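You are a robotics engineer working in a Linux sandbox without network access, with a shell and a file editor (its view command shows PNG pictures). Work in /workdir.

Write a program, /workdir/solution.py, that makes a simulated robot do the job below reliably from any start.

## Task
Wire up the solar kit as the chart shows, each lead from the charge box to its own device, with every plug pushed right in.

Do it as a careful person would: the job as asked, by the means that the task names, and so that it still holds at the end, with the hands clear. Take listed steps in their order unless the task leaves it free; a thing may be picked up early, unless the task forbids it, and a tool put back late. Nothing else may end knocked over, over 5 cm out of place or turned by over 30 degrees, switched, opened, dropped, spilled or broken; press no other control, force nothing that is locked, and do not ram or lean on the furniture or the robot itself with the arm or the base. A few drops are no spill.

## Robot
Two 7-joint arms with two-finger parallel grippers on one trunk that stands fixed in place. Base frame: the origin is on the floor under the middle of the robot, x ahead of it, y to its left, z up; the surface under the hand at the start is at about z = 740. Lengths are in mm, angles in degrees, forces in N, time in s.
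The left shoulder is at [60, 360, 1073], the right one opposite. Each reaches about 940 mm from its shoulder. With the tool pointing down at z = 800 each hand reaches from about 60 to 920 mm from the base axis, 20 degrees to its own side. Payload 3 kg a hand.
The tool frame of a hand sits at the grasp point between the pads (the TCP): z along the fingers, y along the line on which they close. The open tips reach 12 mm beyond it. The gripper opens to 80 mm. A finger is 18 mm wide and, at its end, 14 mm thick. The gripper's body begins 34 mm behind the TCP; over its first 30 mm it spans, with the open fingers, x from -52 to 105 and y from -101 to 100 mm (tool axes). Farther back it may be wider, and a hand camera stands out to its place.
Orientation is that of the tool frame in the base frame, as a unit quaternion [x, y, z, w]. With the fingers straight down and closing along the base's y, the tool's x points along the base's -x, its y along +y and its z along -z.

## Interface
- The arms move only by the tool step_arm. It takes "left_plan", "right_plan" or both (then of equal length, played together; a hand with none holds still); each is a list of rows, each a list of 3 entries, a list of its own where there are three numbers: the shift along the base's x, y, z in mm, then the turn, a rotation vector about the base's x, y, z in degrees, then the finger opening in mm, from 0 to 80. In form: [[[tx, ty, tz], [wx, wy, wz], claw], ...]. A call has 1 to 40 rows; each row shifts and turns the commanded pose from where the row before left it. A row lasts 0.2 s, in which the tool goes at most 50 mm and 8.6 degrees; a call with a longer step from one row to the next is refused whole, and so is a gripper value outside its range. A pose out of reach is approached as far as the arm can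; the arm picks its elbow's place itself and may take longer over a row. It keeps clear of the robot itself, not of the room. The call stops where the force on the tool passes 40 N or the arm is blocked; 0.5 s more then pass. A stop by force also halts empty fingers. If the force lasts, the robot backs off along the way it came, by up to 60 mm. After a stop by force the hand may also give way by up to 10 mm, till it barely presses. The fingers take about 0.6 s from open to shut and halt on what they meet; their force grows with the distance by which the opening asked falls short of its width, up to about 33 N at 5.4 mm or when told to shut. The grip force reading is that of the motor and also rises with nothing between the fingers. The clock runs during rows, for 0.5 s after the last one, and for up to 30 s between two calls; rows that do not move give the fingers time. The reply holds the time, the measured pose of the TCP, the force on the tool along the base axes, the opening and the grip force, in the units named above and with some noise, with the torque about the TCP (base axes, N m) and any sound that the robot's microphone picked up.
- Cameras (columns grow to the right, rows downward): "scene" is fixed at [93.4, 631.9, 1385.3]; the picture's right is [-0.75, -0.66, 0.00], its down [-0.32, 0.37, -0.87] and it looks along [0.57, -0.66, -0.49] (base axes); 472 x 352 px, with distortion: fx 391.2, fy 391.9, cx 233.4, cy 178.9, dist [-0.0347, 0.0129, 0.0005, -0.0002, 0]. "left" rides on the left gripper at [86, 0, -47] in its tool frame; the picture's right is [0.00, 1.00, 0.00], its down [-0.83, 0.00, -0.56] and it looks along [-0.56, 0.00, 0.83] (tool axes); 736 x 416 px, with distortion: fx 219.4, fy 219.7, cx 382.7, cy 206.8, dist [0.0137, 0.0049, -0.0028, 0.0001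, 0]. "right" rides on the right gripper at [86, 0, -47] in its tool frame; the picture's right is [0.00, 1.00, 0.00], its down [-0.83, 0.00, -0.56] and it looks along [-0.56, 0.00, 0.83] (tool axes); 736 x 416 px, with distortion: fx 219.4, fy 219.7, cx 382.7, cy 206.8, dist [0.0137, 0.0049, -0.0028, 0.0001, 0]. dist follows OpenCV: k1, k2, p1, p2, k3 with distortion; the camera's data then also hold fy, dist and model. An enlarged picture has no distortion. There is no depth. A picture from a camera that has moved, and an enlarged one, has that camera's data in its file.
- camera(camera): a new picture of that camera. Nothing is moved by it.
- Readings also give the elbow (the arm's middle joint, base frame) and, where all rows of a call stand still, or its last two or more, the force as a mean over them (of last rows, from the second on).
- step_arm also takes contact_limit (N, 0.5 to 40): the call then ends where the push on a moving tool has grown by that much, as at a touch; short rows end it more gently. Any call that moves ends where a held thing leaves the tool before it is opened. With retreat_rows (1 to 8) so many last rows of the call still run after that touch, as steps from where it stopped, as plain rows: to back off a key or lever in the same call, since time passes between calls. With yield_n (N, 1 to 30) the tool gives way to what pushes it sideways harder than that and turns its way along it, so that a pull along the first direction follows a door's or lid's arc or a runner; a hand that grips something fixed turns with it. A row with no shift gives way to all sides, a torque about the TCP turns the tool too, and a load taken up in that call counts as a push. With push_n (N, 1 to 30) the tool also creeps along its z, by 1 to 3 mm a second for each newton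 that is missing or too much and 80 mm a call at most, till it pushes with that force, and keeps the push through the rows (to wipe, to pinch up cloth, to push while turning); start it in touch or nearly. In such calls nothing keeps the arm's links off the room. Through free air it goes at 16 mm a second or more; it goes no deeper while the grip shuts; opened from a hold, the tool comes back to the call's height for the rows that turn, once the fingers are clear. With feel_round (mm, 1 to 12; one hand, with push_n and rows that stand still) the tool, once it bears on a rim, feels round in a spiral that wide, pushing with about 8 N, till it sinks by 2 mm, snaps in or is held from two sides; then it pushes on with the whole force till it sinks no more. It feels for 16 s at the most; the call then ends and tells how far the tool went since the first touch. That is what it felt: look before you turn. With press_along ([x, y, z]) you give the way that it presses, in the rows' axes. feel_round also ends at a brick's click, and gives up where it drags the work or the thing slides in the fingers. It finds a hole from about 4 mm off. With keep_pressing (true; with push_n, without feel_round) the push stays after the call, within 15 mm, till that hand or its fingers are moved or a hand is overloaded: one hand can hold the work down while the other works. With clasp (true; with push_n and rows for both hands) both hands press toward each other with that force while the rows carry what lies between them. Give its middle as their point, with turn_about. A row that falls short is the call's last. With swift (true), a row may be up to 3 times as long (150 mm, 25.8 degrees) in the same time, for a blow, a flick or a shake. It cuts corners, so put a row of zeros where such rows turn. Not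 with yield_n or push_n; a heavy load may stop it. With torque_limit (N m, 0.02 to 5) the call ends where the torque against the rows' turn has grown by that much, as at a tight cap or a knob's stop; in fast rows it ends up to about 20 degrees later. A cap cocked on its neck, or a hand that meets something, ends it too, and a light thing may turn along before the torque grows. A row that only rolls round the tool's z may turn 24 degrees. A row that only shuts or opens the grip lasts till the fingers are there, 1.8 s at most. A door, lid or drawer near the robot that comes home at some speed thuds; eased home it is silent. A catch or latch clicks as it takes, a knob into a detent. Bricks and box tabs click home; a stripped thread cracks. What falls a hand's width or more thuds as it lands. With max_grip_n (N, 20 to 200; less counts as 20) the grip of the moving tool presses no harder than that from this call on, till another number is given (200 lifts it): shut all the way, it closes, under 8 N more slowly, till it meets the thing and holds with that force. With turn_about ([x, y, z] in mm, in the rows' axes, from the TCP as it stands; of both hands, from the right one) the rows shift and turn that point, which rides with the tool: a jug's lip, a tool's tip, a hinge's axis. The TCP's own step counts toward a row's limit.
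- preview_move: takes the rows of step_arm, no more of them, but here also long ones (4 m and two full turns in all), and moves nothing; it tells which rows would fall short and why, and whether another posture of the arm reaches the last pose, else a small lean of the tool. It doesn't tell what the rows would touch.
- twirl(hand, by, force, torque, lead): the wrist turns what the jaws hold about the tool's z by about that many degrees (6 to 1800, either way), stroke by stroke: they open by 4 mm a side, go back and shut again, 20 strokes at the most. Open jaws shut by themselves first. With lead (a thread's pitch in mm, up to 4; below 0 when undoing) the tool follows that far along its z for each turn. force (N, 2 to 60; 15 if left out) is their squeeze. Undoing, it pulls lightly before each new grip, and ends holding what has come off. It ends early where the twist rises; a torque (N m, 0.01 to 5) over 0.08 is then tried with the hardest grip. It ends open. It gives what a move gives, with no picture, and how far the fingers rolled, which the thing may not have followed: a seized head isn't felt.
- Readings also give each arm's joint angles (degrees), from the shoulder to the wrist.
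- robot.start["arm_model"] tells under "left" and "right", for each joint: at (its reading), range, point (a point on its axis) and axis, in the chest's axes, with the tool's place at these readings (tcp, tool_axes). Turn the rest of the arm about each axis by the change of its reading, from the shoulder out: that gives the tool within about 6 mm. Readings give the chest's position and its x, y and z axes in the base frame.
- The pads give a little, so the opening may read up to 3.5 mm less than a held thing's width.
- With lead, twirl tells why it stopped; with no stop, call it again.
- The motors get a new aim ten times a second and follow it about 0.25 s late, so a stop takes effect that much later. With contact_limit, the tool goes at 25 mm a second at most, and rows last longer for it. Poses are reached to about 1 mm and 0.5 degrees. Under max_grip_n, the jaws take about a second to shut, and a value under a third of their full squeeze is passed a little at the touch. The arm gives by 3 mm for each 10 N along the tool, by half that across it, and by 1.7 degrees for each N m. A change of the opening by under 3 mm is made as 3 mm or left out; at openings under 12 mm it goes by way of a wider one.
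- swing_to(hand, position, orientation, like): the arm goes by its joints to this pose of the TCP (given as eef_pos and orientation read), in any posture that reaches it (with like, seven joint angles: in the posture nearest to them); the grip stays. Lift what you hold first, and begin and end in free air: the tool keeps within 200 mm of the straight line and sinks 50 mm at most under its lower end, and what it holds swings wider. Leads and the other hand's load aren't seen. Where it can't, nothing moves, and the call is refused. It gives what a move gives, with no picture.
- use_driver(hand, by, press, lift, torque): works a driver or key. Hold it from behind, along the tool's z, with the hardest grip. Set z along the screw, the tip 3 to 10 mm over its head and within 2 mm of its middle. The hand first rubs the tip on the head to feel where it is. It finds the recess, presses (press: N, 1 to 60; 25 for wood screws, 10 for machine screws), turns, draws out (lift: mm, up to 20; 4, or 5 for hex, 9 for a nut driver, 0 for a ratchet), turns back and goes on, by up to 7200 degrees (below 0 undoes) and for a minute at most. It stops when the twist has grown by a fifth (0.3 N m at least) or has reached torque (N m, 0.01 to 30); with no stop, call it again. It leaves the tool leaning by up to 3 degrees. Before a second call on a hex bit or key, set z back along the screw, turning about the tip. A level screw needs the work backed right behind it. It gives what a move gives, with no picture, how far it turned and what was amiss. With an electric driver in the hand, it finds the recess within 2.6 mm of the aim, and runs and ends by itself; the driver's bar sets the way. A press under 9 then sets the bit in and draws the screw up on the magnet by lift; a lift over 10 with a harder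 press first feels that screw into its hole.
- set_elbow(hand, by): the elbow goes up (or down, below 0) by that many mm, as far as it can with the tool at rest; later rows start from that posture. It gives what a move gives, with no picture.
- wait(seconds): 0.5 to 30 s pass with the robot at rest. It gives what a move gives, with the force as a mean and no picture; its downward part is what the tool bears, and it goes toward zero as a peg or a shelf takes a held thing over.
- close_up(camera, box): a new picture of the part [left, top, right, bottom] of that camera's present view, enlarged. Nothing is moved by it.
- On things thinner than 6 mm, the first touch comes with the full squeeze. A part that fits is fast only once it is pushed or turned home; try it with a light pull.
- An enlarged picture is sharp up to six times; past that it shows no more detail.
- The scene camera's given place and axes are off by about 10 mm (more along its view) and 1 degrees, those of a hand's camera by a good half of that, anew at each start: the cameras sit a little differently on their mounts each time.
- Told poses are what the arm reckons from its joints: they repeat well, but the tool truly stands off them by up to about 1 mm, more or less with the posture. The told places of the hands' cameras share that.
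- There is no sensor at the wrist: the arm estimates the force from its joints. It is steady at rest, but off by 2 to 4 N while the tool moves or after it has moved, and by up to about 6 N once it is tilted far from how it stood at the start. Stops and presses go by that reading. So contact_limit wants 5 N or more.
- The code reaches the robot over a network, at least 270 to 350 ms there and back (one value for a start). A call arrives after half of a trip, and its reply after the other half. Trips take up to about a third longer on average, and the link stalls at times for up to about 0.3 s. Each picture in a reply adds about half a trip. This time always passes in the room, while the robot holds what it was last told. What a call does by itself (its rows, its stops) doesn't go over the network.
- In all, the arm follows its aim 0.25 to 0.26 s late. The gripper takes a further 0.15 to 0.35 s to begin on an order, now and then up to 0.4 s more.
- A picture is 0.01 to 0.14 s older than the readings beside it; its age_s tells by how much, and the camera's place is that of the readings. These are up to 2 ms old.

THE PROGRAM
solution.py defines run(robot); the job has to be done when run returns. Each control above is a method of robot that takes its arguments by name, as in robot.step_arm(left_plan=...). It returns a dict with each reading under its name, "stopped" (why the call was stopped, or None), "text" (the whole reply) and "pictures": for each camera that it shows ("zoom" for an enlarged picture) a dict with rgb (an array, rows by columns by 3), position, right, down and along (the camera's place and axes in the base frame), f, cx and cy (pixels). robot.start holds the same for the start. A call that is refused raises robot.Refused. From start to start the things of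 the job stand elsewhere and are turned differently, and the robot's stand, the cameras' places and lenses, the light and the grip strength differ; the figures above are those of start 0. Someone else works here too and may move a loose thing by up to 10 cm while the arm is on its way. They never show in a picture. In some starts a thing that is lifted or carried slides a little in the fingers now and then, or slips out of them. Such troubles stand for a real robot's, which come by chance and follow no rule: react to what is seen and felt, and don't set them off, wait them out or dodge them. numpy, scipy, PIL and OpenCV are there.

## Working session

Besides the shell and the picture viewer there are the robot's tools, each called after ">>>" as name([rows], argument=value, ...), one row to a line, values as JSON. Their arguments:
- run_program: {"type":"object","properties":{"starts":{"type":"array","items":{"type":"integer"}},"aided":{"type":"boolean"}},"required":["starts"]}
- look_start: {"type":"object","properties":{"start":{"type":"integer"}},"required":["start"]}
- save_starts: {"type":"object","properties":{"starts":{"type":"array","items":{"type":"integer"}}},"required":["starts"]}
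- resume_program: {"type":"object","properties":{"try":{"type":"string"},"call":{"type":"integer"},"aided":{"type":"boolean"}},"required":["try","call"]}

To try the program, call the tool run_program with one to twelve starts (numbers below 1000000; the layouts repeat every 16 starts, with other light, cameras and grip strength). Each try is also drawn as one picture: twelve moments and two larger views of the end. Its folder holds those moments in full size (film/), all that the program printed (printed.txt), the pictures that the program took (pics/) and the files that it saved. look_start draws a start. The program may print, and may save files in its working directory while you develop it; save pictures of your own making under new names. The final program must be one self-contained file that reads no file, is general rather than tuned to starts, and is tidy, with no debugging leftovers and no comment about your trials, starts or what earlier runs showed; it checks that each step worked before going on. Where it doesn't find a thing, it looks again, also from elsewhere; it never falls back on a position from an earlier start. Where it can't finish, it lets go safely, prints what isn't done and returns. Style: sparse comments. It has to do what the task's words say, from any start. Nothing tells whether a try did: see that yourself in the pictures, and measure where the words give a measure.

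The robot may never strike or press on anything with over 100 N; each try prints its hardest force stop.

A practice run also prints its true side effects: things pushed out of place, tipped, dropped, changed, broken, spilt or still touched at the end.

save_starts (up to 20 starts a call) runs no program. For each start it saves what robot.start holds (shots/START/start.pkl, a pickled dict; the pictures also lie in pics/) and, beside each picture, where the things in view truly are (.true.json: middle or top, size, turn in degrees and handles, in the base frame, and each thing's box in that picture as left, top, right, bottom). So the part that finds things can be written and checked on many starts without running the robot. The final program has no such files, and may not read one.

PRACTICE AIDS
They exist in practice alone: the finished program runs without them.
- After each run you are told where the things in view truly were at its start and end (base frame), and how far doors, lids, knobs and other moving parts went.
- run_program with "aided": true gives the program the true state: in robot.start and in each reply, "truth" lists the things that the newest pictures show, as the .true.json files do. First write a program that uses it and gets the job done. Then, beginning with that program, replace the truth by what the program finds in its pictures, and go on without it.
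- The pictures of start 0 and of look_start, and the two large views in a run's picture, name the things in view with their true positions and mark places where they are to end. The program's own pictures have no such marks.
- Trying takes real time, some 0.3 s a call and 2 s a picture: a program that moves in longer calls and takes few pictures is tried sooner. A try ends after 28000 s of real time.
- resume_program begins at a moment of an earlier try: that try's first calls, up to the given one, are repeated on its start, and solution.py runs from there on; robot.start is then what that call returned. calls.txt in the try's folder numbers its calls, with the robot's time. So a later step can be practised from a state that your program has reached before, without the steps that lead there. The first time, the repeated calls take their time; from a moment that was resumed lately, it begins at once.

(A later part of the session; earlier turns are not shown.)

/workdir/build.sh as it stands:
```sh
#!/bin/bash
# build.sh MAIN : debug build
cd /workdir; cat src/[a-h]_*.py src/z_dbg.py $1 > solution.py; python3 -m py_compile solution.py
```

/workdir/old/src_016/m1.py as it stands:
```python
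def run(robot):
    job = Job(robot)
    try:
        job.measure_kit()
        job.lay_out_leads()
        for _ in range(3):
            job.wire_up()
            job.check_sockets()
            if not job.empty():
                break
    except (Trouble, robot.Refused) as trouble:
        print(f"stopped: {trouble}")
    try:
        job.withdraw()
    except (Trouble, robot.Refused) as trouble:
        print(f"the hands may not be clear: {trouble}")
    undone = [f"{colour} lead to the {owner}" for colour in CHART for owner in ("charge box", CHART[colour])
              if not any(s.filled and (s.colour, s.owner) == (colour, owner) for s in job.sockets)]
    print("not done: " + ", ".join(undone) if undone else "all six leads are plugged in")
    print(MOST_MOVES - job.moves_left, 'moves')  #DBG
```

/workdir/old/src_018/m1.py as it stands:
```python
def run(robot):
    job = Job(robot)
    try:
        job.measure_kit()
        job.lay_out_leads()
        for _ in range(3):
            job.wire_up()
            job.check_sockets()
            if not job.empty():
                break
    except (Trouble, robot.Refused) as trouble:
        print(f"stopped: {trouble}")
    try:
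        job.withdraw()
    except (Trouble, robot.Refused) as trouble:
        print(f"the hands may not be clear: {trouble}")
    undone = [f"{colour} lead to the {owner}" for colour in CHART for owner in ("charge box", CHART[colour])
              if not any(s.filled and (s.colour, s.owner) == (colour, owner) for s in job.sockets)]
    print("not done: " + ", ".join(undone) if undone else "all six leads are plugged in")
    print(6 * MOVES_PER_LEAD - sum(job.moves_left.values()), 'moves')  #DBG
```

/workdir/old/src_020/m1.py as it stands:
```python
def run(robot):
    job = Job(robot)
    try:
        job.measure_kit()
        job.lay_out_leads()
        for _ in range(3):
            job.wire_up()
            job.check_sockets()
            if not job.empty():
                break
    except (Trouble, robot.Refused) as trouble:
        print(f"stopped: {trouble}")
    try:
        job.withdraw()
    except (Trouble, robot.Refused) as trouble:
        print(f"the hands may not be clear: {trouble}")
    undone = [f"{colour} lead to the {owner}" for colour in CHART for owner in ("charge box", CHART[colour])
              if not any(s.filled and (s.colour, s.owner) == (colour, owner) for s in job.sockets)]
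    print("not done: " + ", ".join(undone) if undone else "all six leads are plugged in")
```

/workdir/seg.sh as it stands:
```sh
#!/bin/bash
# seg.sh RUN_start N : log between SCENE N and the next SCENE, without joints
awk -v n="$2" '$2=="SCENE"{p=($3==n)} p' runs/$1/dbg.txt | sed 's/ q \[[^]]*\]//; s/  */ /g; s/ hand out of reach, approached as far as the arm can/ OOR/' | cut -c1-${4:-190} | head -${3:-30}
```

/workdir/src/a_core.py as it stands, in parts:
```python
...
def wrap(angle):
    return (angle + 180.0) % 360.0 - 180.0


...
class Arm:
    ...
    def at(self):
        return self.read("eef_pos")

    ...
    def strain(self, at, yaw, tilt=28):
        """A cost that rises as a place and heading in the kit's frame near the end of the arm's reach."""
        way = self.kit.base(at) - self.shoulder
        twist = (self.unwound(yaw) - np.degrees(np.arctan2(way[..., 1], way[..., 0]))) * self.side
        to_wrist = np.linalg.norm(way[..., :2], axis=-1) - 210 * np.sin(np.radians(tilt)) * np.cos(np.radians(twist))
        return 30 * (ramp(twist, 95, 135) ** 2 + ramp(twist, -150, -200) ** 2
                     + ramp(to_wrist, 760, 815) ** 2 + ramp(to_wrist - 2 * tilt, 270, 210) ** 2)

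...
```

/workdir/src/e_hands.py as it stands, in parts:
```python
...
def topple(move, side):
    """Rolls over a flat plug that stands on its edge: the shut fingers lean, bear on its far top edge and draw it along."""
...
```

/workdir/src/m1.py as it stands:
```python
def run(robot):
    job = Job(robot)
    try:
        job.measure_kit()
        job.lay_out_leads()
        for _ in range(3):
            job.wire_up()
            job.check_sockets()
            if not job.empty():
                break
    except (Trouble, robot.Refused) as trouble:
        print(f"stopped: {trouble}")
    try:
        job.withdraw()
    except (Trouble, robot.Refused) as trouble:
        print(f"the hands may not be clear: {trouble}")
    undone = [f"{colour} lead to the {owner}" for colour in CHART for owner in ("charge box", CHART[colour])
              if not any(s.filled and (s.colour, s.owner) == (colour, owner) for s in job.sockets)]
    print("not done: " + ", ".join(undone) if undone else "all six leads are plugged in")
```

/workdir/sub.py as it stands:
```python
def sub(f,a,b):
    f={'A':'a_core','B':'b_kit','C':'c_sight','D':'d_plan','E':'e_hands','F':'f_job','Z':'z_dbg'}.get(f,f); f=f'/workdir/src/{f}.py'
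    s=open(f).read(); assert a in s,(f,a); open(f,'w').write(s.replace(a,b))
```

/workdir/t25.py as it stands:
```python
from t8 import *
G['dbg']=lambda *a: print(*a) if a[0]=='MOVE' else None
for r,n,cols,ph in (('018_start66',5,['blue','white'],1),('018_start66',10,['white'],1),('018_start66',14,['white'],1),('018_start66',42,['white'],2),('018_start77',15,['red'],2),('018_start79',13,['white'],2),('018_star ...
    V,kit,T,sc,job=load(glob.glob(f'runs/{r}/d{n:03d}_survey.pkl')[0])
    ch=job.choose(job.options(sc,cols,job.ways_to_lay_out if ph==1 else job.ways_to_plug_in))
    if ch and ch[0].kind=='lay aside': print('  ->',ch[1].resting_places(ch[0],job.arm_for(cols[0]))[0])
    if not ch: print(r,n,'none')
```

```bash
cd /workdir && python3 - <<'E'
from sub import sub
sub('E','def topple(move, side):','def topple(move):')
sub('E','''    yaw = arm.kit.yaw + move.yaw
    across, R''','''    yaw = arm.kit.yaw + move.yaw
    away_from_devices = np.copysign(1, wrap(move.yaw))
    side = away_from_devices if move.at[0] > -230 else np.random.choice((-1, 1))
    across, R''')
sub('E','topple(move, np.random.choice((-1, 1)))','topple(move)')
sub('D','''        cost += next_arm.strain(np.c_[places, 0 * x], yaw + 0.3 * bend + 12 * next_arm.side)
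''','''        cost += np.max([next_arm.strain(np.c_[places, 0 * x], yaw + spring_back)
                        for spring_back in (0.3 * bend + 12 * next_arm.side, np.clip(bend, -35, 35))], 0)
''')
E
./build.sh src/m1.py; sed -i "s/^for r,n,cols,ph in .*/for r,n,cols,ph in (('020_start104',20,['black'],2),('020_start104',24,['black'],2),('020_start88',29,['green'],2),('020_start85',20,['yellow'],2),('020_start98',10,['white'],2)):/" t25.py; python3 t25.py; ./seg.sh 020_start85 35 7 230
```

```text
MOVE lay aside black right [-396.41  -43.21   14.6 ] yaw 69 tilt 0 open 28 behind 0 cost 3.5 
  -> [-424.45    1.83  105.  ]
MOVE lay aside black right [-420.62    9.05   15.42] yaw 72 tilt 0 open 28 behind -8 cost 4.0 
  -> [-436.45   12.24  105.  ]
MOVE lay aside green right [-421.36  -59.78   15.26] yaw 84 tilt 0 open 24 behind 0 cost 3.5 
  -> [-400.45  -32.39  120.  ]
MOVE lay aside yellow left [-380.47  611.96   14.6 ] yaw 73 tilt 0 open 24 behind 0 cost 3.5 
  -> [-347.79  627.6    90.  ]
MOVE lay aside white left [-236.98   79.26   14.6 ] yaw -128 tilt 0 open 19 behind 28 cost 5.6 
  -> [-277.    70.6  -90. ]
1154 SCENE 35 at -385,-79 found 1 of 1 cpu 41 gre(-402 -81 7|93)
1154 MOVE plug in green right [-401.8 -88.5 16. ] yaw 93 tilt 28 open 23 behind 8 cost 0.8 charge box
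1160 mv r [-400.8 -89.1 114.8] y93 t18.1 w 23.1 F [ 1 -1 -1] 
1162 mv r [-402.1 -88.4 40. ] y93 t27.9 w 23.1 F [ 2 -2 -2] 
1164 mv r [-401.2 -88.3 16.5] y93 t27.9 w 23.1 F [ 1 -3 -2] 
1166 mv r [-401.3 -88.2 16.6] y93 t27.9 w 13.4 F [ 1 -3 -2] 
1168 mv r [-401.7 -104.2 99.3] y93 t27.9 w 13.4 F [ 2 -2 -3] 
```

```bash
cd /workdir && awk '$1>=1154 && $1<=1215' runs/020_start85/dbg.txt | sed 's/  */ /g; s/ hand out of reach, approached as far as the arm can/ OOR/' | cut -c1-250 | sed -n 4,22p
```

```text
1160 mv r [-400.8 -89.1 114.8] y93 t18.1 w 23.1 F [ 1 -1 -1] q [105 -16 -83 167 4 9 -75] 
1162 mv r [-402.1 -88.4 40. ] y93 t27.9 w 23.1 F [ 2 -2 -2] q [ 137 -35 -124 164 4 -8 -90] 
1164 mv r [-401.2 -88.3 16.5] y93 t27.9 w 23.1 F [ 1 -3 -2] q [ 143 -39 -130 162 4 -11 -92] 
1166 mv r [-401.3 -88.2 16.6] y93 t27.9 w 13.4 F [ 1 -3 -2] q [ 143 -39 -130 162 4 -11 -92] 
1168 mv r [-401.7 -104.2 99.3] y93 t27.9 w 13.4 F [ 2 -2 -3] q [109 -28 -99 169 0 4 -85] 
1174 mv r [-279.5 -63.8 104.8] y49 t23.4 w 13.4 F [-1 -2 -1] q [ 164 -19 -136 151 27 -7 -52] right OOR: row 9 (row 9: joint 1 at its end (1 is at the shoulder); short by 8.0 mm and 3.0 degrees)
1174 TROUBLE the right hand was held up on its way
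1175 mv r [-279.6 -63.9 104.7] y49 t23.4 w 13.4 F [-1 -2 -1] q [ 164 -19 -136 151 27 -7 -52] 
1183 mv r [-279.3 -64.2 18.6] y49 t23.4 w 13.4 F [ 0 -2 -1] q [ 136 -55 -128 134 -113 22 50] 
1185 mv r [-279.6 -64. 18.6] y49 t23.4 w 23.4 F [-1 -2 -1] q [ 135 -55 -128 134 -113 22 51] 
1187 mv r [-285.3 -69.8 170.8] y49 t23.3 w 23.4 F [ 1 -1 -2] q [112 -36 -99 148 -72 20 24] 
1190 mv r [-370. -471.7 313.9] y0 t0.0 w 23.4 F [ 1 -2 0] q [ 41 -58 -60 144 -48 80 10] 
1192 mv r [-369. -470.5 313.1] y0 t-0.1 w 23.4 F [ 0 -2 0] q [-19 -27 -9 148 -5 58 -26] right OOR: row 1
1196 mv r [-217.7 -152.2 170.5] y-0 t-21.0 w 79.9 F [ 0 -3 2] q [ 0 18 13 119 1 65 14] 
1199 mv r [-272.8 32.8 177.6] y0 t-8.4 w 79.9 F [ 0 -4 1] q [ 14 15 20 124 0 49 35] 
1202 mv r [-349.2 -92.2 186.3] y-0 t2.9 w 79.9 F [ 0 -1 0] q [ 11 -10 18 156 4 32 26] 
1202 SCENE 36 at -279,-63 found 1 of 1 cpu 41 gre(-274 -58 7|51)
1202 MOVE plug in green right [-279.2 -64.4 16. ] yaw 51 tilt 28 open 23 behind 8 cost 1.6 charge box
1207 mv r [-278.6 -64. 115.1] y51 t18.2 w 23.2 F [ 0 -2 -3] q [ -4 13 32 150 19 3 -44] 
```

```bash
cd /workdir && ./build.sh src/m1.py && tail -21 solution.py | head -4
```

```text
    r = arm.robot.camera(camera='scene'); _D['truth'] = r.get('truth')
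    dbg_pic(name, r['pictures']['scene']['rgb'])
def run(robot):
    job = Job(robot)
```

>>> run_program(starts=[83,84,86,87,89,90,93,97,108,114,120,127], aided=false)

```text
start 83: the program ran to its end; ended at 1192 s after 481 calls; force stops 0; side effects: none; picture: runs/025_start83/film.png
truly, at the start (base frame, mm): yellow lead middle [385.0, -255.0, 743.0]; yellow plug middle [447.0, -112.0, 747.0], turned -30.0 degrees; yellow plug middle [476.0, -129.0, 747.0], turned -30.0 degrees; red lead middle [653.0, 233.0, 742.0]; red plug middle [649.0, 82.0, 747.0], turned 173.0 degrees; red plug middle [682.0, 78.0, 747.0], turned 173.0 degrees; white lead middle [681.0, -181.0, 742.0]; white plug middle [648.0, -33.0, 747.0], turned 13.0 degrees; white plug middle [681.0, -25.0, 747.0], turned 13.0 degrees; green lead middle [505.0, 109.0, 743.0]; green plug middle [465.0, -42.0, 747.0], turned 172.0 degrees; green plug middle [499.0, -47.0, 747.0], turned 172.0 degrees; black lead middle [573.0, 270.0, 742.0]; black plug middle [541.0, 117.0, 746.0], turned 175.0 degrees; black plug middle [575.0, 114.0, 746.0], turned 175.0 degrees; blue lead middle [616.0, -279.0, 742.0]
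truly, at the end (base frame, mm): yellow lead middle [586.0, 208.0, 760.0]; yellow plug middle [705.0, 380.0, 792.0], turned -90.0 degrees; yellow plug middle [705.0, 30.0, 792.0], turned -90.0 degrees; red lead middle [564.0, 164.0, 758.0]; red plug middle [705.0, 70.0, 792.0], turned -90.0 degrees; red plug middle [705.0, 275.0, 792.0], turned -90.0 degrees; white lead middle [562.0, 98.0, 758.0]; white plug middle [705.0, 170.0, 792.0], turned -90.0 degrees; white plug middle [705.0, -10.0, 792.0], turned -90.0 degrees; green lead middle [560.0, -150.0, 760.0]; green plug middle [704.0, -225.0, 792.0], turned -90.0 degrees; green plug middle [705.0, -50.0, 792.0], turned -90.0 degrees; black lead middle [564.0, -239.0, 755.0]; black plug middle [704.0, -335.0, 792.0], turned -91.0 degrees; black plug middle [704.0, -130.0, 791.0], turned -90.0 degrees; blue lead middle [588.0, -271.0, 762.0]
all six leads are plugged in

start 84: the program ran to its end; ended at 1344 s after 524 calls; force stops 1, the hardest at 40 N; side effects: none; picture: runs/025_start84/film.png
truly, at the start (base frame, mm): yellow lead middle [481.0, -238.0, 743.0]; yellow plug middle [524.0, -88.0, 747.0], turned -22.0 degrees; yellow plug middle [555.0, -101.0, 747.0], turned -22.0 degrees; red lead middle [717.0, 186.0, 743.0]; red plug middle [681.0, 35.0, 747.0], turned 173.0 degrees; red plug middle [715.0, 31.0, 747.0], turned 173.0 degrees; white lead middle [668.0, -262.0, 743.0]; white plug middle [678.0, -112.0, 747.0], turned 2.0 degrees; white plug middle [712.0, -110.0, 747.0], turned -13.0 degrees; green lead middle [487.0, 230.0, 743.0]; green plug middle [490.0, 74.0, 747.0], turned -173.0 degrees; green plug middle [523.0, 78.0, 747.0], turned -173.0 degrees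; black lead middle [592.0, 183.0, 742.0]; black plug middle [602.0, 28.0, 746.0], turned -170.0 degrees; black plug middle [636.0, 34.0, 746.0], turned -170.0 degrees; blue lead middle [622.0, -227.0, 743.0]
truly, at the end (base frame, mm): yellow lead middle [636.0, 258.0, 761.0]; yellow plug middle [755.0, 430.0, 792.0], turned -90.0 degrees; yellow plug middle [755.0, 80.0, 792.0], turned -90.0 degrees; red lead middle [615.0, 219.0, 756.0]; red plug middle [754.0, 120.0, 792.0], turned -90.0 degrees; red plug middle [755.0, 325.0, 792.0], turned -90.0 degrees; white lead middle [628.0, 156.0, 758.0]; white plug middle [755.0, 40.0, 792.0], turned -90.0 degrees; white plug middle [754.0, 220.0, 791.0], turned -91.0 degrees; green lead middle [610.0, -99.0, 760.0]; green plug middle [754.0, -175.0, 793.0], turned -90.0 degrees; green plug middle [755.0, 0.0, 792.0], turned -91.0 degrees; black lead middle [612.0, -187.0, 759.0]; black plug middle [754.0, -285.0, 792.0], turned -90.0 degrees; black plug middle [754.0, -80.0, 792.0], turned -90.0 degrees; blue lead middle [655.0, -219.0, 757.0]
all six leads are plugged in

start 86: the program ran to its end; ended at 1092 s after 438 calls; force stops 0; side effects: none; picture: runs/025_start86/film.png
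truly, at the start (base frame, mm): yellow lead middle [505.0, -307.0, 743.0]; yellow plug middle [541.0, -156.0, 747.0], turned -20.0 degrees; yellow plug middle [573.0, -168.0, 747.0], turned -20.0 degrees; red lead middle [654.0, 269.0, 743.0]; red plug middle [679.0, 117.0, 747.0], turned -167.0 degrees; red plug middle [713.0, 123.0, 747.0], turned -167.0 degrees; white lead middle [699.0, -264.0, 743.0]; white plug middle [661.0, -113.0, 747.0], turned 8.0 degrees; white plug middle [695.0, -109.0, 747.0], turned 8.0 degrees; green lead middle [517.0, 275.0, 743.0]; green plug middle [524.0, 120.0, 747.0], turned -171.0 degrees; green plug middle [557.0, 125.0, 747.0], turned -171.0 degrees; black lead middle [600.0, 280.0, 743.0]; black plug middle [603.0, 124.0, 746.0], turned -175.0 degrees; black plug middle [636.0, 131.0, 746.0], turned -173.0 degrees; blue lead middle [635.0, -156.0, 742.0]
truly, at the end (base frame, mm): yellow lead middle [636.0, 258.0, 760.0]; yellow plug middle [755.0, 430.0, 792.0], turned -90.0 degrees; yellow plug middle [755.0, 80.0, 792.0], turned -90.0 degrees; red lead middle [613.0, 225.0, 758.0]; red plug middle [755.0, 120.0, 792.0], turned -90.0 degrees; red plug middle [755.0, 325.0, 792.0], turned -90.0 degrees; white lead middle [612.0, 140.0, 758.0]; white plug middle [755.0, 220.0, 792.0], turned -90.0 degrees; white plug middle [755.0, 40.0, 792.0], turned -90.0 degrees; green lead middle [610.0, -98.0, 760.0]; green plug middle [754.0, -175.0, 792.0], turned -90.0 degrees; green plug middle [755.0, 0.0, 792.0], turned -90.0 degrees; black lead middle [613.0, -189.0, 756.0]; black plug middle [754.0, -285.0, 792.0], turned -90.0 degrees; black plug middle [754.0, -80.0, 791.0], turned -90.0 degrees; blue lead middle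 [645.0, -207.0, 762.0]
all six leads are plugged in

start 87: the program ran to its end; ended at 1436 s after 565 calls; force stops 0; side effects: none; picture: runs/025_start87/film.png
truly, at the start (base frame, mm): yellow lead middle [567.0, -163.0, 743.0]; yellow plug middle [528.0, -12.0, 747.0], turned 8.0 degrees; yellow plug middle [562.0, -7.0, 747.0], turned 8.0 degrees; red lead middle [718.0, 324.0, 743.0]; red plug middle [700.0, 169.0, 747.0], turned 180.0 degrees; red plug middle [734.0, 169.0, 747.0], turned 180.0 degrees; white lead middle [680.0, -125.0, 742.0]; white plug middle [683.0, 33.0, 747.0], turned -23.0 degrees; white plug middle [714.0, 19.0, 747.0], turned -23.0 degrees; green lead middle [484.0, 382.0, 743.0]; green plug middle [548.0, 240.0, 747.0], turned -149.0 degrees; green plug middle [577.0, 257.0, 747.0], turned -149.0 degrees; black lead middle [600.0, 269.0, 742.0]; black plug middle [587.0, 117.0, 746.0], turned -144.0 degrees; black plug middle [614.0, 137.0, 746.0], turned -144.0 degrees; blue lead middle [641.0, -199.0, 742.0]
truly, at the end (base frame, mm): yellow lead middle [634.0, 299.0, 765.0]; yellow plug middle [755.0, 480.0, 792.0], turned -90.0 degrees; yellow plug middle [755.0, 130.0, 792.0], turned -90.0 degrees; red lead middle [616.0, 262.0, 756.0]; red plug middle [755.0, 170.0, 792.0], turned -90.0 degrees; red plug middle [755.0, 375.0, 792.0], turned -90.0 degrees; white lead middle [617.0, 165.0, 770.0]; white plug middle [755.0, 90.0, 792.0], turned -37.0 degrees; white plug middle [755.0, 270.0, 792.0], turned -90.0 degrees; green lead middle [615.0, -21.0, 762.0]; green plug middle [755.0, 50.0, 792.0], turned -37.0 degrees; green plug middle [755.0, -125.0, 792.0], turned -91.0 degrees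; black lead middle [687.0, -74.0, 784.0]; black plug middle [754.0, -30.0, 791.0], turned 90.0 degrees; black plug middle [754.0, -235.0, 792.0], turned -90.0 degrees; blue lead middle [638.0, -171.0, 760.0]
all six leads are plugged in

start 89: the program ran to its end; ended at 1316 s after 556 calls; force stops 0; side effects: none; picture: runs/025_start89/film.png
truly, at the start (base frame, mm): yellow lead middle [415.0, -226.0, 743.0]; yellow plug middle [455.0, -75.0, 747.0], turned -21.0 degrees; yellow plug middle [487.0, -88.0, 747.0], turned -21.0 degrees; red lead middle [652.0, 234.0, 743.0]; red plug middle [633.0, 80.0, 747.0], turned 179.0 degrees; red plug middle [667.0, 79.0, 747.0], turned 179.0 degrees; white lead middle [681.0, -272.0, 743.0]; white plug middle [647.0, -120.0, 747.0], turned 7.0 degrees; white plug middle [680.0, -116.0, 747.0], turned 7.0 degrees; green lead middle [450.0, 197.0, 743.0]; green plug middle [449.0, 40.0, 747.0], turned -174.0 degrees; green plug middle [483.0, 46.0, 747.0], turned -173.0 degrees; black lead middle [516.0, 209.0, 743.0]; black plug middle [560.0, 60.0, 746.0], turned -157.0 degrees; black plug middle [591.0, 73.0, 746.0], turned -156.0 degrees; blue lead middle [531.0, -160.0, 742.0]
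truly, at the end (base frame, mm): yellow lead middle [586.0, 258.0, 760.0]; yellow plug middle [705.0, 430.0, 792.0], turned -90.0 degrees; yellow plug middle [705.0, 80.0, 792.0], turned -90.0 degrees; red lead middle [563.0, 226.0, 758.0]; red plug middle [705.0, 120.0, 792.0], turned -90.0 degrees; red plug middle [705.0, 325.0, 792.0], turned -90.0 degrees; white lead middle [562.0, 138.0, 757.0]; white plug middle [705.0, 220.0, 792.0], turned -90.0 degrees; white plug middle [704.0, 39.0, 791.0], turned -88.0 degrees; green lead middle [561.0, -100.0, 758.0]; green plug middle [705.0, -175.0, 792.0], turned -90.0 degrees; green plug middle [705.0, 0.0, 792.0], turned -91.0 degrees; black lead middle [560.0, -183.0, 765.0]; black plug middle [704.0, -80.0, 792.0], turned 90.0 degrees; black plug middle [704.0, -285.0, 791.0], turned 90.0 degrees; blue lead middle [606.0, -223.0, 757.0]
could not draw out the white lead this time: the left hand was held up on its way
could not plug in the black lead this time: the fingers did not get the black plug as they should
all six leads are plugged in

start 90: the program ran to its end; ended at 1177 s after 476 calls; force stops 0; side effects: none; picture: runs/025_start90/film.png
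truly, at the start (base frame, mm): yellow lead middle [556.0, -222.0, 743.0]; yellow plug middle [479.0, -86.0, 747.0], turned 23.0 degrees; yellow plug middle [511.0, -73.0, 747.0], turned 23.0 degrees; red lead middle [663.0, 280.0, 742.0]; red plug middle [654.0, 132.0, 747.0], turned 166.0 degrees; red plug middle [687.0, 124.0, 747.0], turned 166.0 degrees; white lead middle [665.0, -219.0, 743.0]; white plug middle [638.0, -66.0, 747.0], turned 3.0 degrees; white plug middle [672.0, -64.0, 747.0], turned 3.0 degrees; green lead middle [430.0, 190.0, 743.0]; green plug middle [458.0, 37.0, 747.0], turned -164.0 degrees; green plug middle [490.0, 46.0, 747.0], turned -164.0 degrees; black lead middle [560.0, 311.0, 742.0]; black plug middle [569.0, 156.0, 746.0], turned -170.0 degrees; black plug middle [603.0, 161.0, 746.0], turned -170.0 degrees; blue lead middle [597.0, -98.0, 742.0]
truly, at the end (base frame, mm): yellow lead middle [586.0, 308.0, 760.0]; yellow plug middle [705.0, 480.0, 792.0], turned -90.0 degrees; yellow plug middle [705.0, 130.0, 792.0], turned -90.0 degrees; red lead middle [565.0, 258.0, 757.0]; red plug middle [705.0, 170.0, 792.0], turned -90.0 degrees; red plug middle [705.0, 375.0, 792.0], turned -90.0 degrees; white lead middle [562.0, 190.0, 758.0]; white plug middle [705.0, 270.0, 792.0], turned -90.0 degrees; white plug middle [705.0, 90.0, 792.0], turned -90.0 degrees; green lead middle [560.0, -48.0, 759.0]; green plug middle [704.0, -125.0, 792.0], turned -90.0 degrees; green plug middle [705.0, 50.0, 792.0], turned -90.0 degrees; black lead middle [564.0, -138.0, 756.0]; black plug middle [703.0, -235.0, 792.0], turned -90.0 degrees; black plug middle [704.0, -30.0, 792.0], turned -90.0 degrees; blue lead middle [599.0,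 -172.0, 762.0]
all six leads are plugged in

start 93: the program ran to its end; ended at 1063 s after 429 calls; force stops 0; side effects: none; picture: runs/025_start93/film.png
truly, at the start (base frame, mm): yellow lead middle [512.0, -400.0, 743.0]; yellow plug middle [542.0, -247.0, 747.0], turned -18.0 degrees; yellow plug middle [575.0, -257.0, 747.0], turned -18.0 degrees; red lead middle [654.0, 200.0, 743.0]; red plug middle [685.0, 47.0, 747.0], turned -162.0 degrees; red plug middle [718.0, 58.0, 747.0], turned -162.0 degrees; white lead middle [663.0, -211.0, 743.0]; white plug middle [683.0, -57.0, 747.0], turned -14.0 degrees; white plug middle [716.0, -65.0, 747.0], turned -14.0 degrees; green lead middle [504.0, 128.0, 743.0]; green plug middle [509.0, -28.0, 747.0], turned -172.0 degrees; green plug middle [543.0, -23.0, 747.0], turned -172.0 degrees; black lead middle [598.0, 125.0, 742.0]; black plug middle [579.0, -30.0, 746.0], turned 179.0 degrees; black plug middle [613.0, -30.0, 746.0], turned 179.0 degrees; blue lead middle [601.0, -269.0, 743.0]
truly, at the end (base frame, mm): yellow lead middle [636.0, 157.0, 761.0]; yellow plug middle [755.0, 330.0, 792.0], turned -90.0 degrees; yellow plug middle [755.0, -20.0, 792.0], turned -90.0 degrees; red lead middle [613.0, 120.0, 758.0]; red plug middle [755.0, 20.0, 792.0], turned -90.0 degrees; red plug middle [755.0, 225.0, 792.0], turned -90.0 degrees; white lead middle [617.0, 9.0, 768.0]; white plug middle [754.0, -60.0, 792.0], turned -5.0 degrees; white plug middle [755.0, 120.0, 792.0], turned -90.0 degrees; green lead middle [610.0, -198.0, 760.0]; green plug middle [754.0, -275.0, 792.0], turned -90.0 degrees; green plug middle [754.0, -100.0, 793.0], turned -90.0 degrees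; black lead middle [614.0, -289.0, 755.0]; black plug middle [754.0, -385.0, 792.0], turned -90.0 degrees; black plug middle [754.0, -180.0, 792.0], turned -90.0 degrees; blue lead middle [654.0, -333.0, 761.0]
all six leads are plugged in

start 97: the program ran to its end; ended at 1212 s after 511 calls; force stops 0; side effects: none; picture: runs/025_start97/film.png
truly, at the start (base frame, mm): yellow lead middle [589.0, -284.0, 743.0]; yellow plug middle [531.0, -139.0, 747.0], turned 16.0 degrees; yellow plug middle [564.0, -130.0, 747.0], turned 16.0 degrees; red lead middle [705.0, 302.0, 743.0]; red plug middle [705.0, 146.0, 747.0], turned -174.0 degrees; red plug middle [739.0, 150.0, 747.0], turned -173.0 degrees; white lead middle [687.0, -254.0, 744.0]; white plug middle [702.0, -99.0, 747.0], turned -12.0 degrees; white plug middle [736.0, -106.0, 747.0], turned -8.0 degrees; green lead middle [608.0, 166.0, 743.0]; green plug middle [501.0, 51.0, 747.0], turned 146.0 degrees; green plug middle [529.0, 32.0, 747.0], turned 144.0 degrees; black lead middle [572.0, 186.0, 744.0]; black plug middle [634.0, 43.0, 746.0], turned -151.0 degrees; black plug middle [665.0, 63.0, 746.0], turned -158.0 degrees; blue lead middle [714.0, -174.0, 742.0]
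truly, at the end (base frame, mm): yellow lead middle [635.0, 255.0, 762.0]; yellow plug middle [755.0, 430.0, 792.0], turned -90.0 degrees; yellow plug middle [755.0, 80.0, 792.0], turned -90.0 degrees; red lead middle [613.0, 219.0, 759.0]; red plug middle [755.0, 120.0, 793.0], turned -90.0 degrees; red plug middle [755.0, 325.0, 792.0], turned -90.0 degrees; white lead middle [620.0, 124.0, 767.0]; white plug middle [755.0, 40.0, 792.0], turned -6.0 degrees; white plug middle [755.0, 220.0, 792.0], turned -90.0 degrees; green lead middle [614.0, -54.0, 781.0]; green plug middle [755.0, -175.0, 792.0], turned 8.0 degrees; green plug middle [755.0, 0.0, 792.0], turned 56.0 degrees; black lead middle [612.0, -188.0, 760.0]; black plug middle [754.0, -285.0, 792.0], turned -91.0 degrees; black plug middle [754.0, -80.0, 793.0], turned -90.0 degrees; blue lead middle [644.0, -221.0, 757.0]
could not lay aside the blue lead this time: the left hand was held up on its way
all six leads are plugged in

start 108: the program ran to its end; ended at 1217 s after 495 calls; force stops 0; side effects: none; picture: runs/025_start108/film.png
truly, at the start (base frame, mm): yellow lead middle [590.0, -316.0, 745.0]; yellow plug middle [496.0, -193.0, 747.0], turned 24.0 degrees; yellow plug middle [526.0, -174.0, 747.0], turned 32.0 degrees; red lead middle [699.0, 202.0, 742.0]; red plug middle [679.0, 53.0, 747.0], turned 167.0 degrees; red plug middle [713.0, 45.0, 747.0], turned 167.0 degrees; white lead middle [653.0, -300.0, 743.0]; white plug middle [694.0, -150.0, 747.0], turned -22.0 degrees; white plug middle [726.0, -162.0, 747.0], turned -22.0 degrees; green lead middle [509.0, 69.0, 743.0]; green plug middle [506.0, -87.0, 747.0], turned -175.0 degrees; green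 plug middle [540.0, -84.0, 747.0], turned -175.0 degrees; black lead middle [636.0, 130.0, 742.0]; black plug middle [644.0, -19.0, 746.0], turned 176.0 degrees; black plug middle [678.0, -21.0, 746.0], turned 176.0 degrees; blue lead middle [541.0, -238.0, 742.0]
truly, at the end (base frame, mm): yellow lead middle [637.0, 154.0, 758.0]; yellow plug middle [755.0, 330.0, 792.0], turned -90.0 degrees; yellow plug middle [755.0, -20.0, 792.0], turned -90.0 degrees; red lead middle [613.0, 115.0, 757.0]; red plug middle [755.0, 20.0, 792.0], turned -90.0 degrees; red plug middle [755.0, 225.0, 792.0], turned -90.0 degrees; white lead middle [614.0, 46.0, 757.0]; white plug middle [755.0, 120.0, 792.0], turned -90.0 degrees; white plug middle [755.0, -60.0, 792.0], turned -90.0 degrees; green lead middle [610.0, -197.0, 759.0]; green plug middle [754.0, -275.0, 792.0], turned -90.0 degrees; green plug middle [755.0, -100.0, 792.0], turned -91.0 degrees; black lead middle [617.0, -304.0, 756.0]; black plug middle [754.0, -385.0, 792.0], turned -90.0 degrees; black plug middle [754.0, -180.0, 792.0], turned -89.0 degrees; blue lead middle [649.0, -322.0, 761.0]
all six leads are plugged in

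start 114: the program ran to its end; ended at 1274 s after 529 calls; force stops 0; side effects: none; picture: runs/025_start114/film.png
truly, at the start (base frame, mm): yellow lead middle [627.0, -221.0, 745.0]; yellow plug middle [526.0, -100.0, 747.0], turned 30.0 degrees; yellow plug middle [557.0, -85.0, 747.0], turned 28.0 degrees; red lead middle [655.0, 178.0, 743.0]; red plug middle [630.0, 30.0, 747.0], turned -175.0 degrees; red plug middle [665.0, 19.0, 747.0], turned -179.0 degrees; white lead middle [677.0, -185.0, 745.0]; white plug middle [701.0, -32.0, 747.0], turned -15.0 degrees; white plug middle [734.0, -40.0, 747.0], turned -18.0 degrees; green lead middle [545.0, 313.0, 743.0]; green plug middle [514.0, 157.0, 747.0], turned 172.0 degrees; green plug middle [550.0, 162.0, 747.0], turned -179.0 degrees; black lead middle [613.0, 285.0, 742.0]; black plug middle [606.0, 122.0, 746.0], turned -173.0 degrees; black plug middle [656.0, 144.0, 746.0], turned 174.0 degrees; blue lead middle [627.0, -225.0, 744.0]
truly, at the end (base frame, mm): yellow lead middle [636.0, 258.0, 761.0]; yellow plug middle [754.0, 430.0, 792.0], turned -90.0 degrees; yellow plug middle [755.0, 80.0, 792.0], turned -90.0 degrees; red lead middle [613.0, 223.0, 758.0]; red plug middle [755.0, 120.0, 792.0], turned -90.0 degrees; red plug middle [755.0, 325.0, 792.0], turned -90.0 degrees; white lead middle [612.0, 120.0, 762.0]; white plug middle [755.0, 220.0, 791.0], turned -165.0 degrees; white plug middle [755.0, 40.0, 792.0], turned -90.0 degrees; green lead middle [610.0, -99.0, 760.0]; green plug middle [754.0, -175.0, 793.0], turned -90.0 degrees; green plug middle [755.0, 0.0, 792.0], turned -90.0 degrees; black lead middle [612.0, -190.0, 757.0]; black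 plug middle [754.0, -285.0, 792.0], turned -90.0 degrees; black plug middle [754.0, -80.0, 791.0], turned -90.0 degrees; blue lead middle [658.0, -218.0, 756.0]
all six leads are plugged in

start 120: the program ran to its end; ended at 2497 s after 1119 calls; force stops 13, the hardest at 63 N; side effects: solar white lead is still touched; solar green lead is still touched; solar black lead is still touched; picture: runs/025_start120/film.png
truly, at the start (base frame, mm): yellow lead middle [571.0, -315.0, 743.0]; yellow plug middle [495.0, -180.0, 747.0], turned 23.0 degrees; yellow plug middle [526.0, -166.0, 747.0], turned 23.0 degrees; red lead middle [623.0, 208.0, 744.0]; red plug middle [640.0, 52.0, 748.0], turned -171.0 degrees; red plug middle [668.0, 61.0, 747.0], turned -168.0 degrees; white lead middle [673.0, -329.0, 743.0]; white plug middle [630.0, -182.0, 747.0], turned 14.0 degrees; white plug middle [663.0, -173.0, 747.0], turned 14.0 degrees; green lead middle [542.0, 68.0, 744.0]; green plug middle [435.0, -46.0, 747.0], turned 143.0 degrees; green plug middle [463.0, -66.0, 747.0], turned 143.0 degrees; black lead middle [640.0, 135.0, 743.0]; black plug middle [625.0, -20.0, 746.0], turned -180.0 degrees; black plug middle [659.0, -19.0, 746.0], turned -179.0 degrees; blue lead middle [638.0, -240.0, 742.0]
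truly, at the end (base frame, mm): yellow lead middle [602.0, 202.0, 792.0]; yellow plug middle [704.0, 380.0, 792.0], turned -89.0 degrees; yellow plug middle [704.0, 30.0, 792.0], turned -90.0 degrees; red lead middle [586.0, 193.0, 784.0]; red plug middle [705.0, 275.0, 792.0], turned 138.0 degrees; red plug middle [705.0, 70.0, 792.0], turned 87.0 degrees; white lead middle [602.0, 0.0, 859.0]; white plug middle [703.0, 167.0, 793.0], turned -81.0 degrees; white plug middle [702.0, -11.0, 794.0], turned -88.0 degrees; green lead middle [580.0, -116.0, 827.0]; green plug middle [702.0, -50.0, 793.0], turned -91.0 degrees; green plug middle [704.0, -224.0, 792.0], turned -93.0 degrees; black lead middle [569.0, -77.0, 856.0]; black plug middle [537.0, -70.0, 856.0], turned 148.0 degrees; black plug middle [703.0, -128.0, 791.0], turned 85.0 degrees; blue lead middle [589.0, -275.0, 760.0]
could not plug in the black lead this time: the fingers did not get the black plug as they should
could not plug in the black lead this time: the fingers did not get the black plug as they should
could not plug in the black lead this time: the fingers did not get the black plug as they should
could not plug in the black lead this time: the fingers did not get the black plug as they should
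could not plug in the black lead this time: the fingers did not get the black plug as they should
could not plug in the black lead this time: the fingers did not get the black plug as they should
could not plug in the black lead this time: the fingers did not get the black plug as they should
could not lay aside the black lead this time: something lies under the fingers
could not lay aside the black lead this time: something lies under the fingers
could not plug in the black lead this time: the right hand was held up on its way
could not plug in the black lead this time: something lies under the fingers
could not plug in the black lead this time: something lies under the fingers
could not lay aside the black lead this time: the fingers did not get the black plug as they should
could not plug in the black lead this time: something lies under the fingers
could not lay aside the black lead this time: the right hand was held up on its way
could not lay aside the black lead this time: the right hand was held up on its way
could not plug in the black lead this time: something lies under the fingers
could not lay aside the black lead this time: the fingers did not get the black plug as they should
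could not plug in the black lead this time: the right hand was held up on its way
could not lay aside the black lead this time: the fingers did not get the black plug as they should
could not plug in the black lead this time: something lies under the fingers
could not lay aside the black lead this time: the right hand was held up on its way
could not plug in the black lead this time: the right hand was held up on its way
stopped: the right arm is stuck
the hands may not be clear: the right arm is stuck
not done: black lead to the radio

start 127: the program ran to its end; ended at 1393 s after 587 calls; force stops 0; side effects: none; picture: runs/025_start127/film.png
truly, at the start (base frame, mm): yellow lead middle [600.0, -296.0, 743.0]; yellow plug middle [505.0, -173.0, 747.0], turned 31.0 degrees; yellow plug middle [534.0, -155.0, 747.0], turned 31.0 degrees; red lead middle [705.0, 229.0, 743.0]; red plug middle [704.0, 74.0, 747.0], turned -174.0 degrees; red plug middle [737.0, 77.0, 747.0], turned -174.0 degrees; white lead middle [698.0, -199.0, 742.0]; white plug middle [673.0, -49.0, 747.0], turned 1.0 degrees; white plug middle [707.0, -49.0, 747.0], turned 1.0 degrees; green lead middle [514.0, 208.0, 743.0]; green plug middle [545.0, 56.0, 747.0], turned -162.0 degrees; green plug middle [577.0, 66.0, 747.0], turned -162.0 degrees; black lead middle [652.0, 4.0, 745.0]; black plug middle [682.0, -120.0, 746.0], turned 158.0 degrees; black plug middle [713.0, -133.0, 746.0], turned 158.0 degrees; blue lead middle [507.0, -184.0, 744.0]
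truly, at the end (base frame, mm): yellow lead middle [636.0, 158.0, 760.0]; yellow plug middle [755.0, 330.0, 792.0], turned -90.0 degrees; yellow plug middle [755.0, -20.0, 792.0], turned -90.0 degrees; red lead middle [613.0, 125.0, 759.0]; red plug middle [754.0, 20.0, 793.0], turned -90.0 degrees; red plug middle [755.0, 225.0, 792.0], turned -90.0 degrees; white lead middle [614.0, 36.0, 757.0]; white plug middle [755.0, 120.0, 792.0], turned -90.0 degrees; white plug middle [755.0, -60.0, 792.0], turned -90.0 degrees; green lead middle [610.0, -198.0, 758.0]; green plug middle [755.0, -275.0, 792.0], turned -90.0 degrees; green plug middle [755.0, -100.0, 792.0], turned -90.0 degrees; black lead middle [684.0, -350.0, 761.0]; black plug middle [754.0, -180.0, 793.0], turned -90.0 degrees; black plug middle [754.0, -385.0, 792.0], turned -90.0 degrees; blue lead middle [637.0, -324.0, 760.0]
could not plug in the black lead this time: something lies under the fingers
could not lay aside the black lead this time: something lies under the fingers
could not plug in the black lead this time: the fingers did not get the black plug as they should
could not lay aside the black lead this time: something lies under the fingers
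all six leads are plugged in
```

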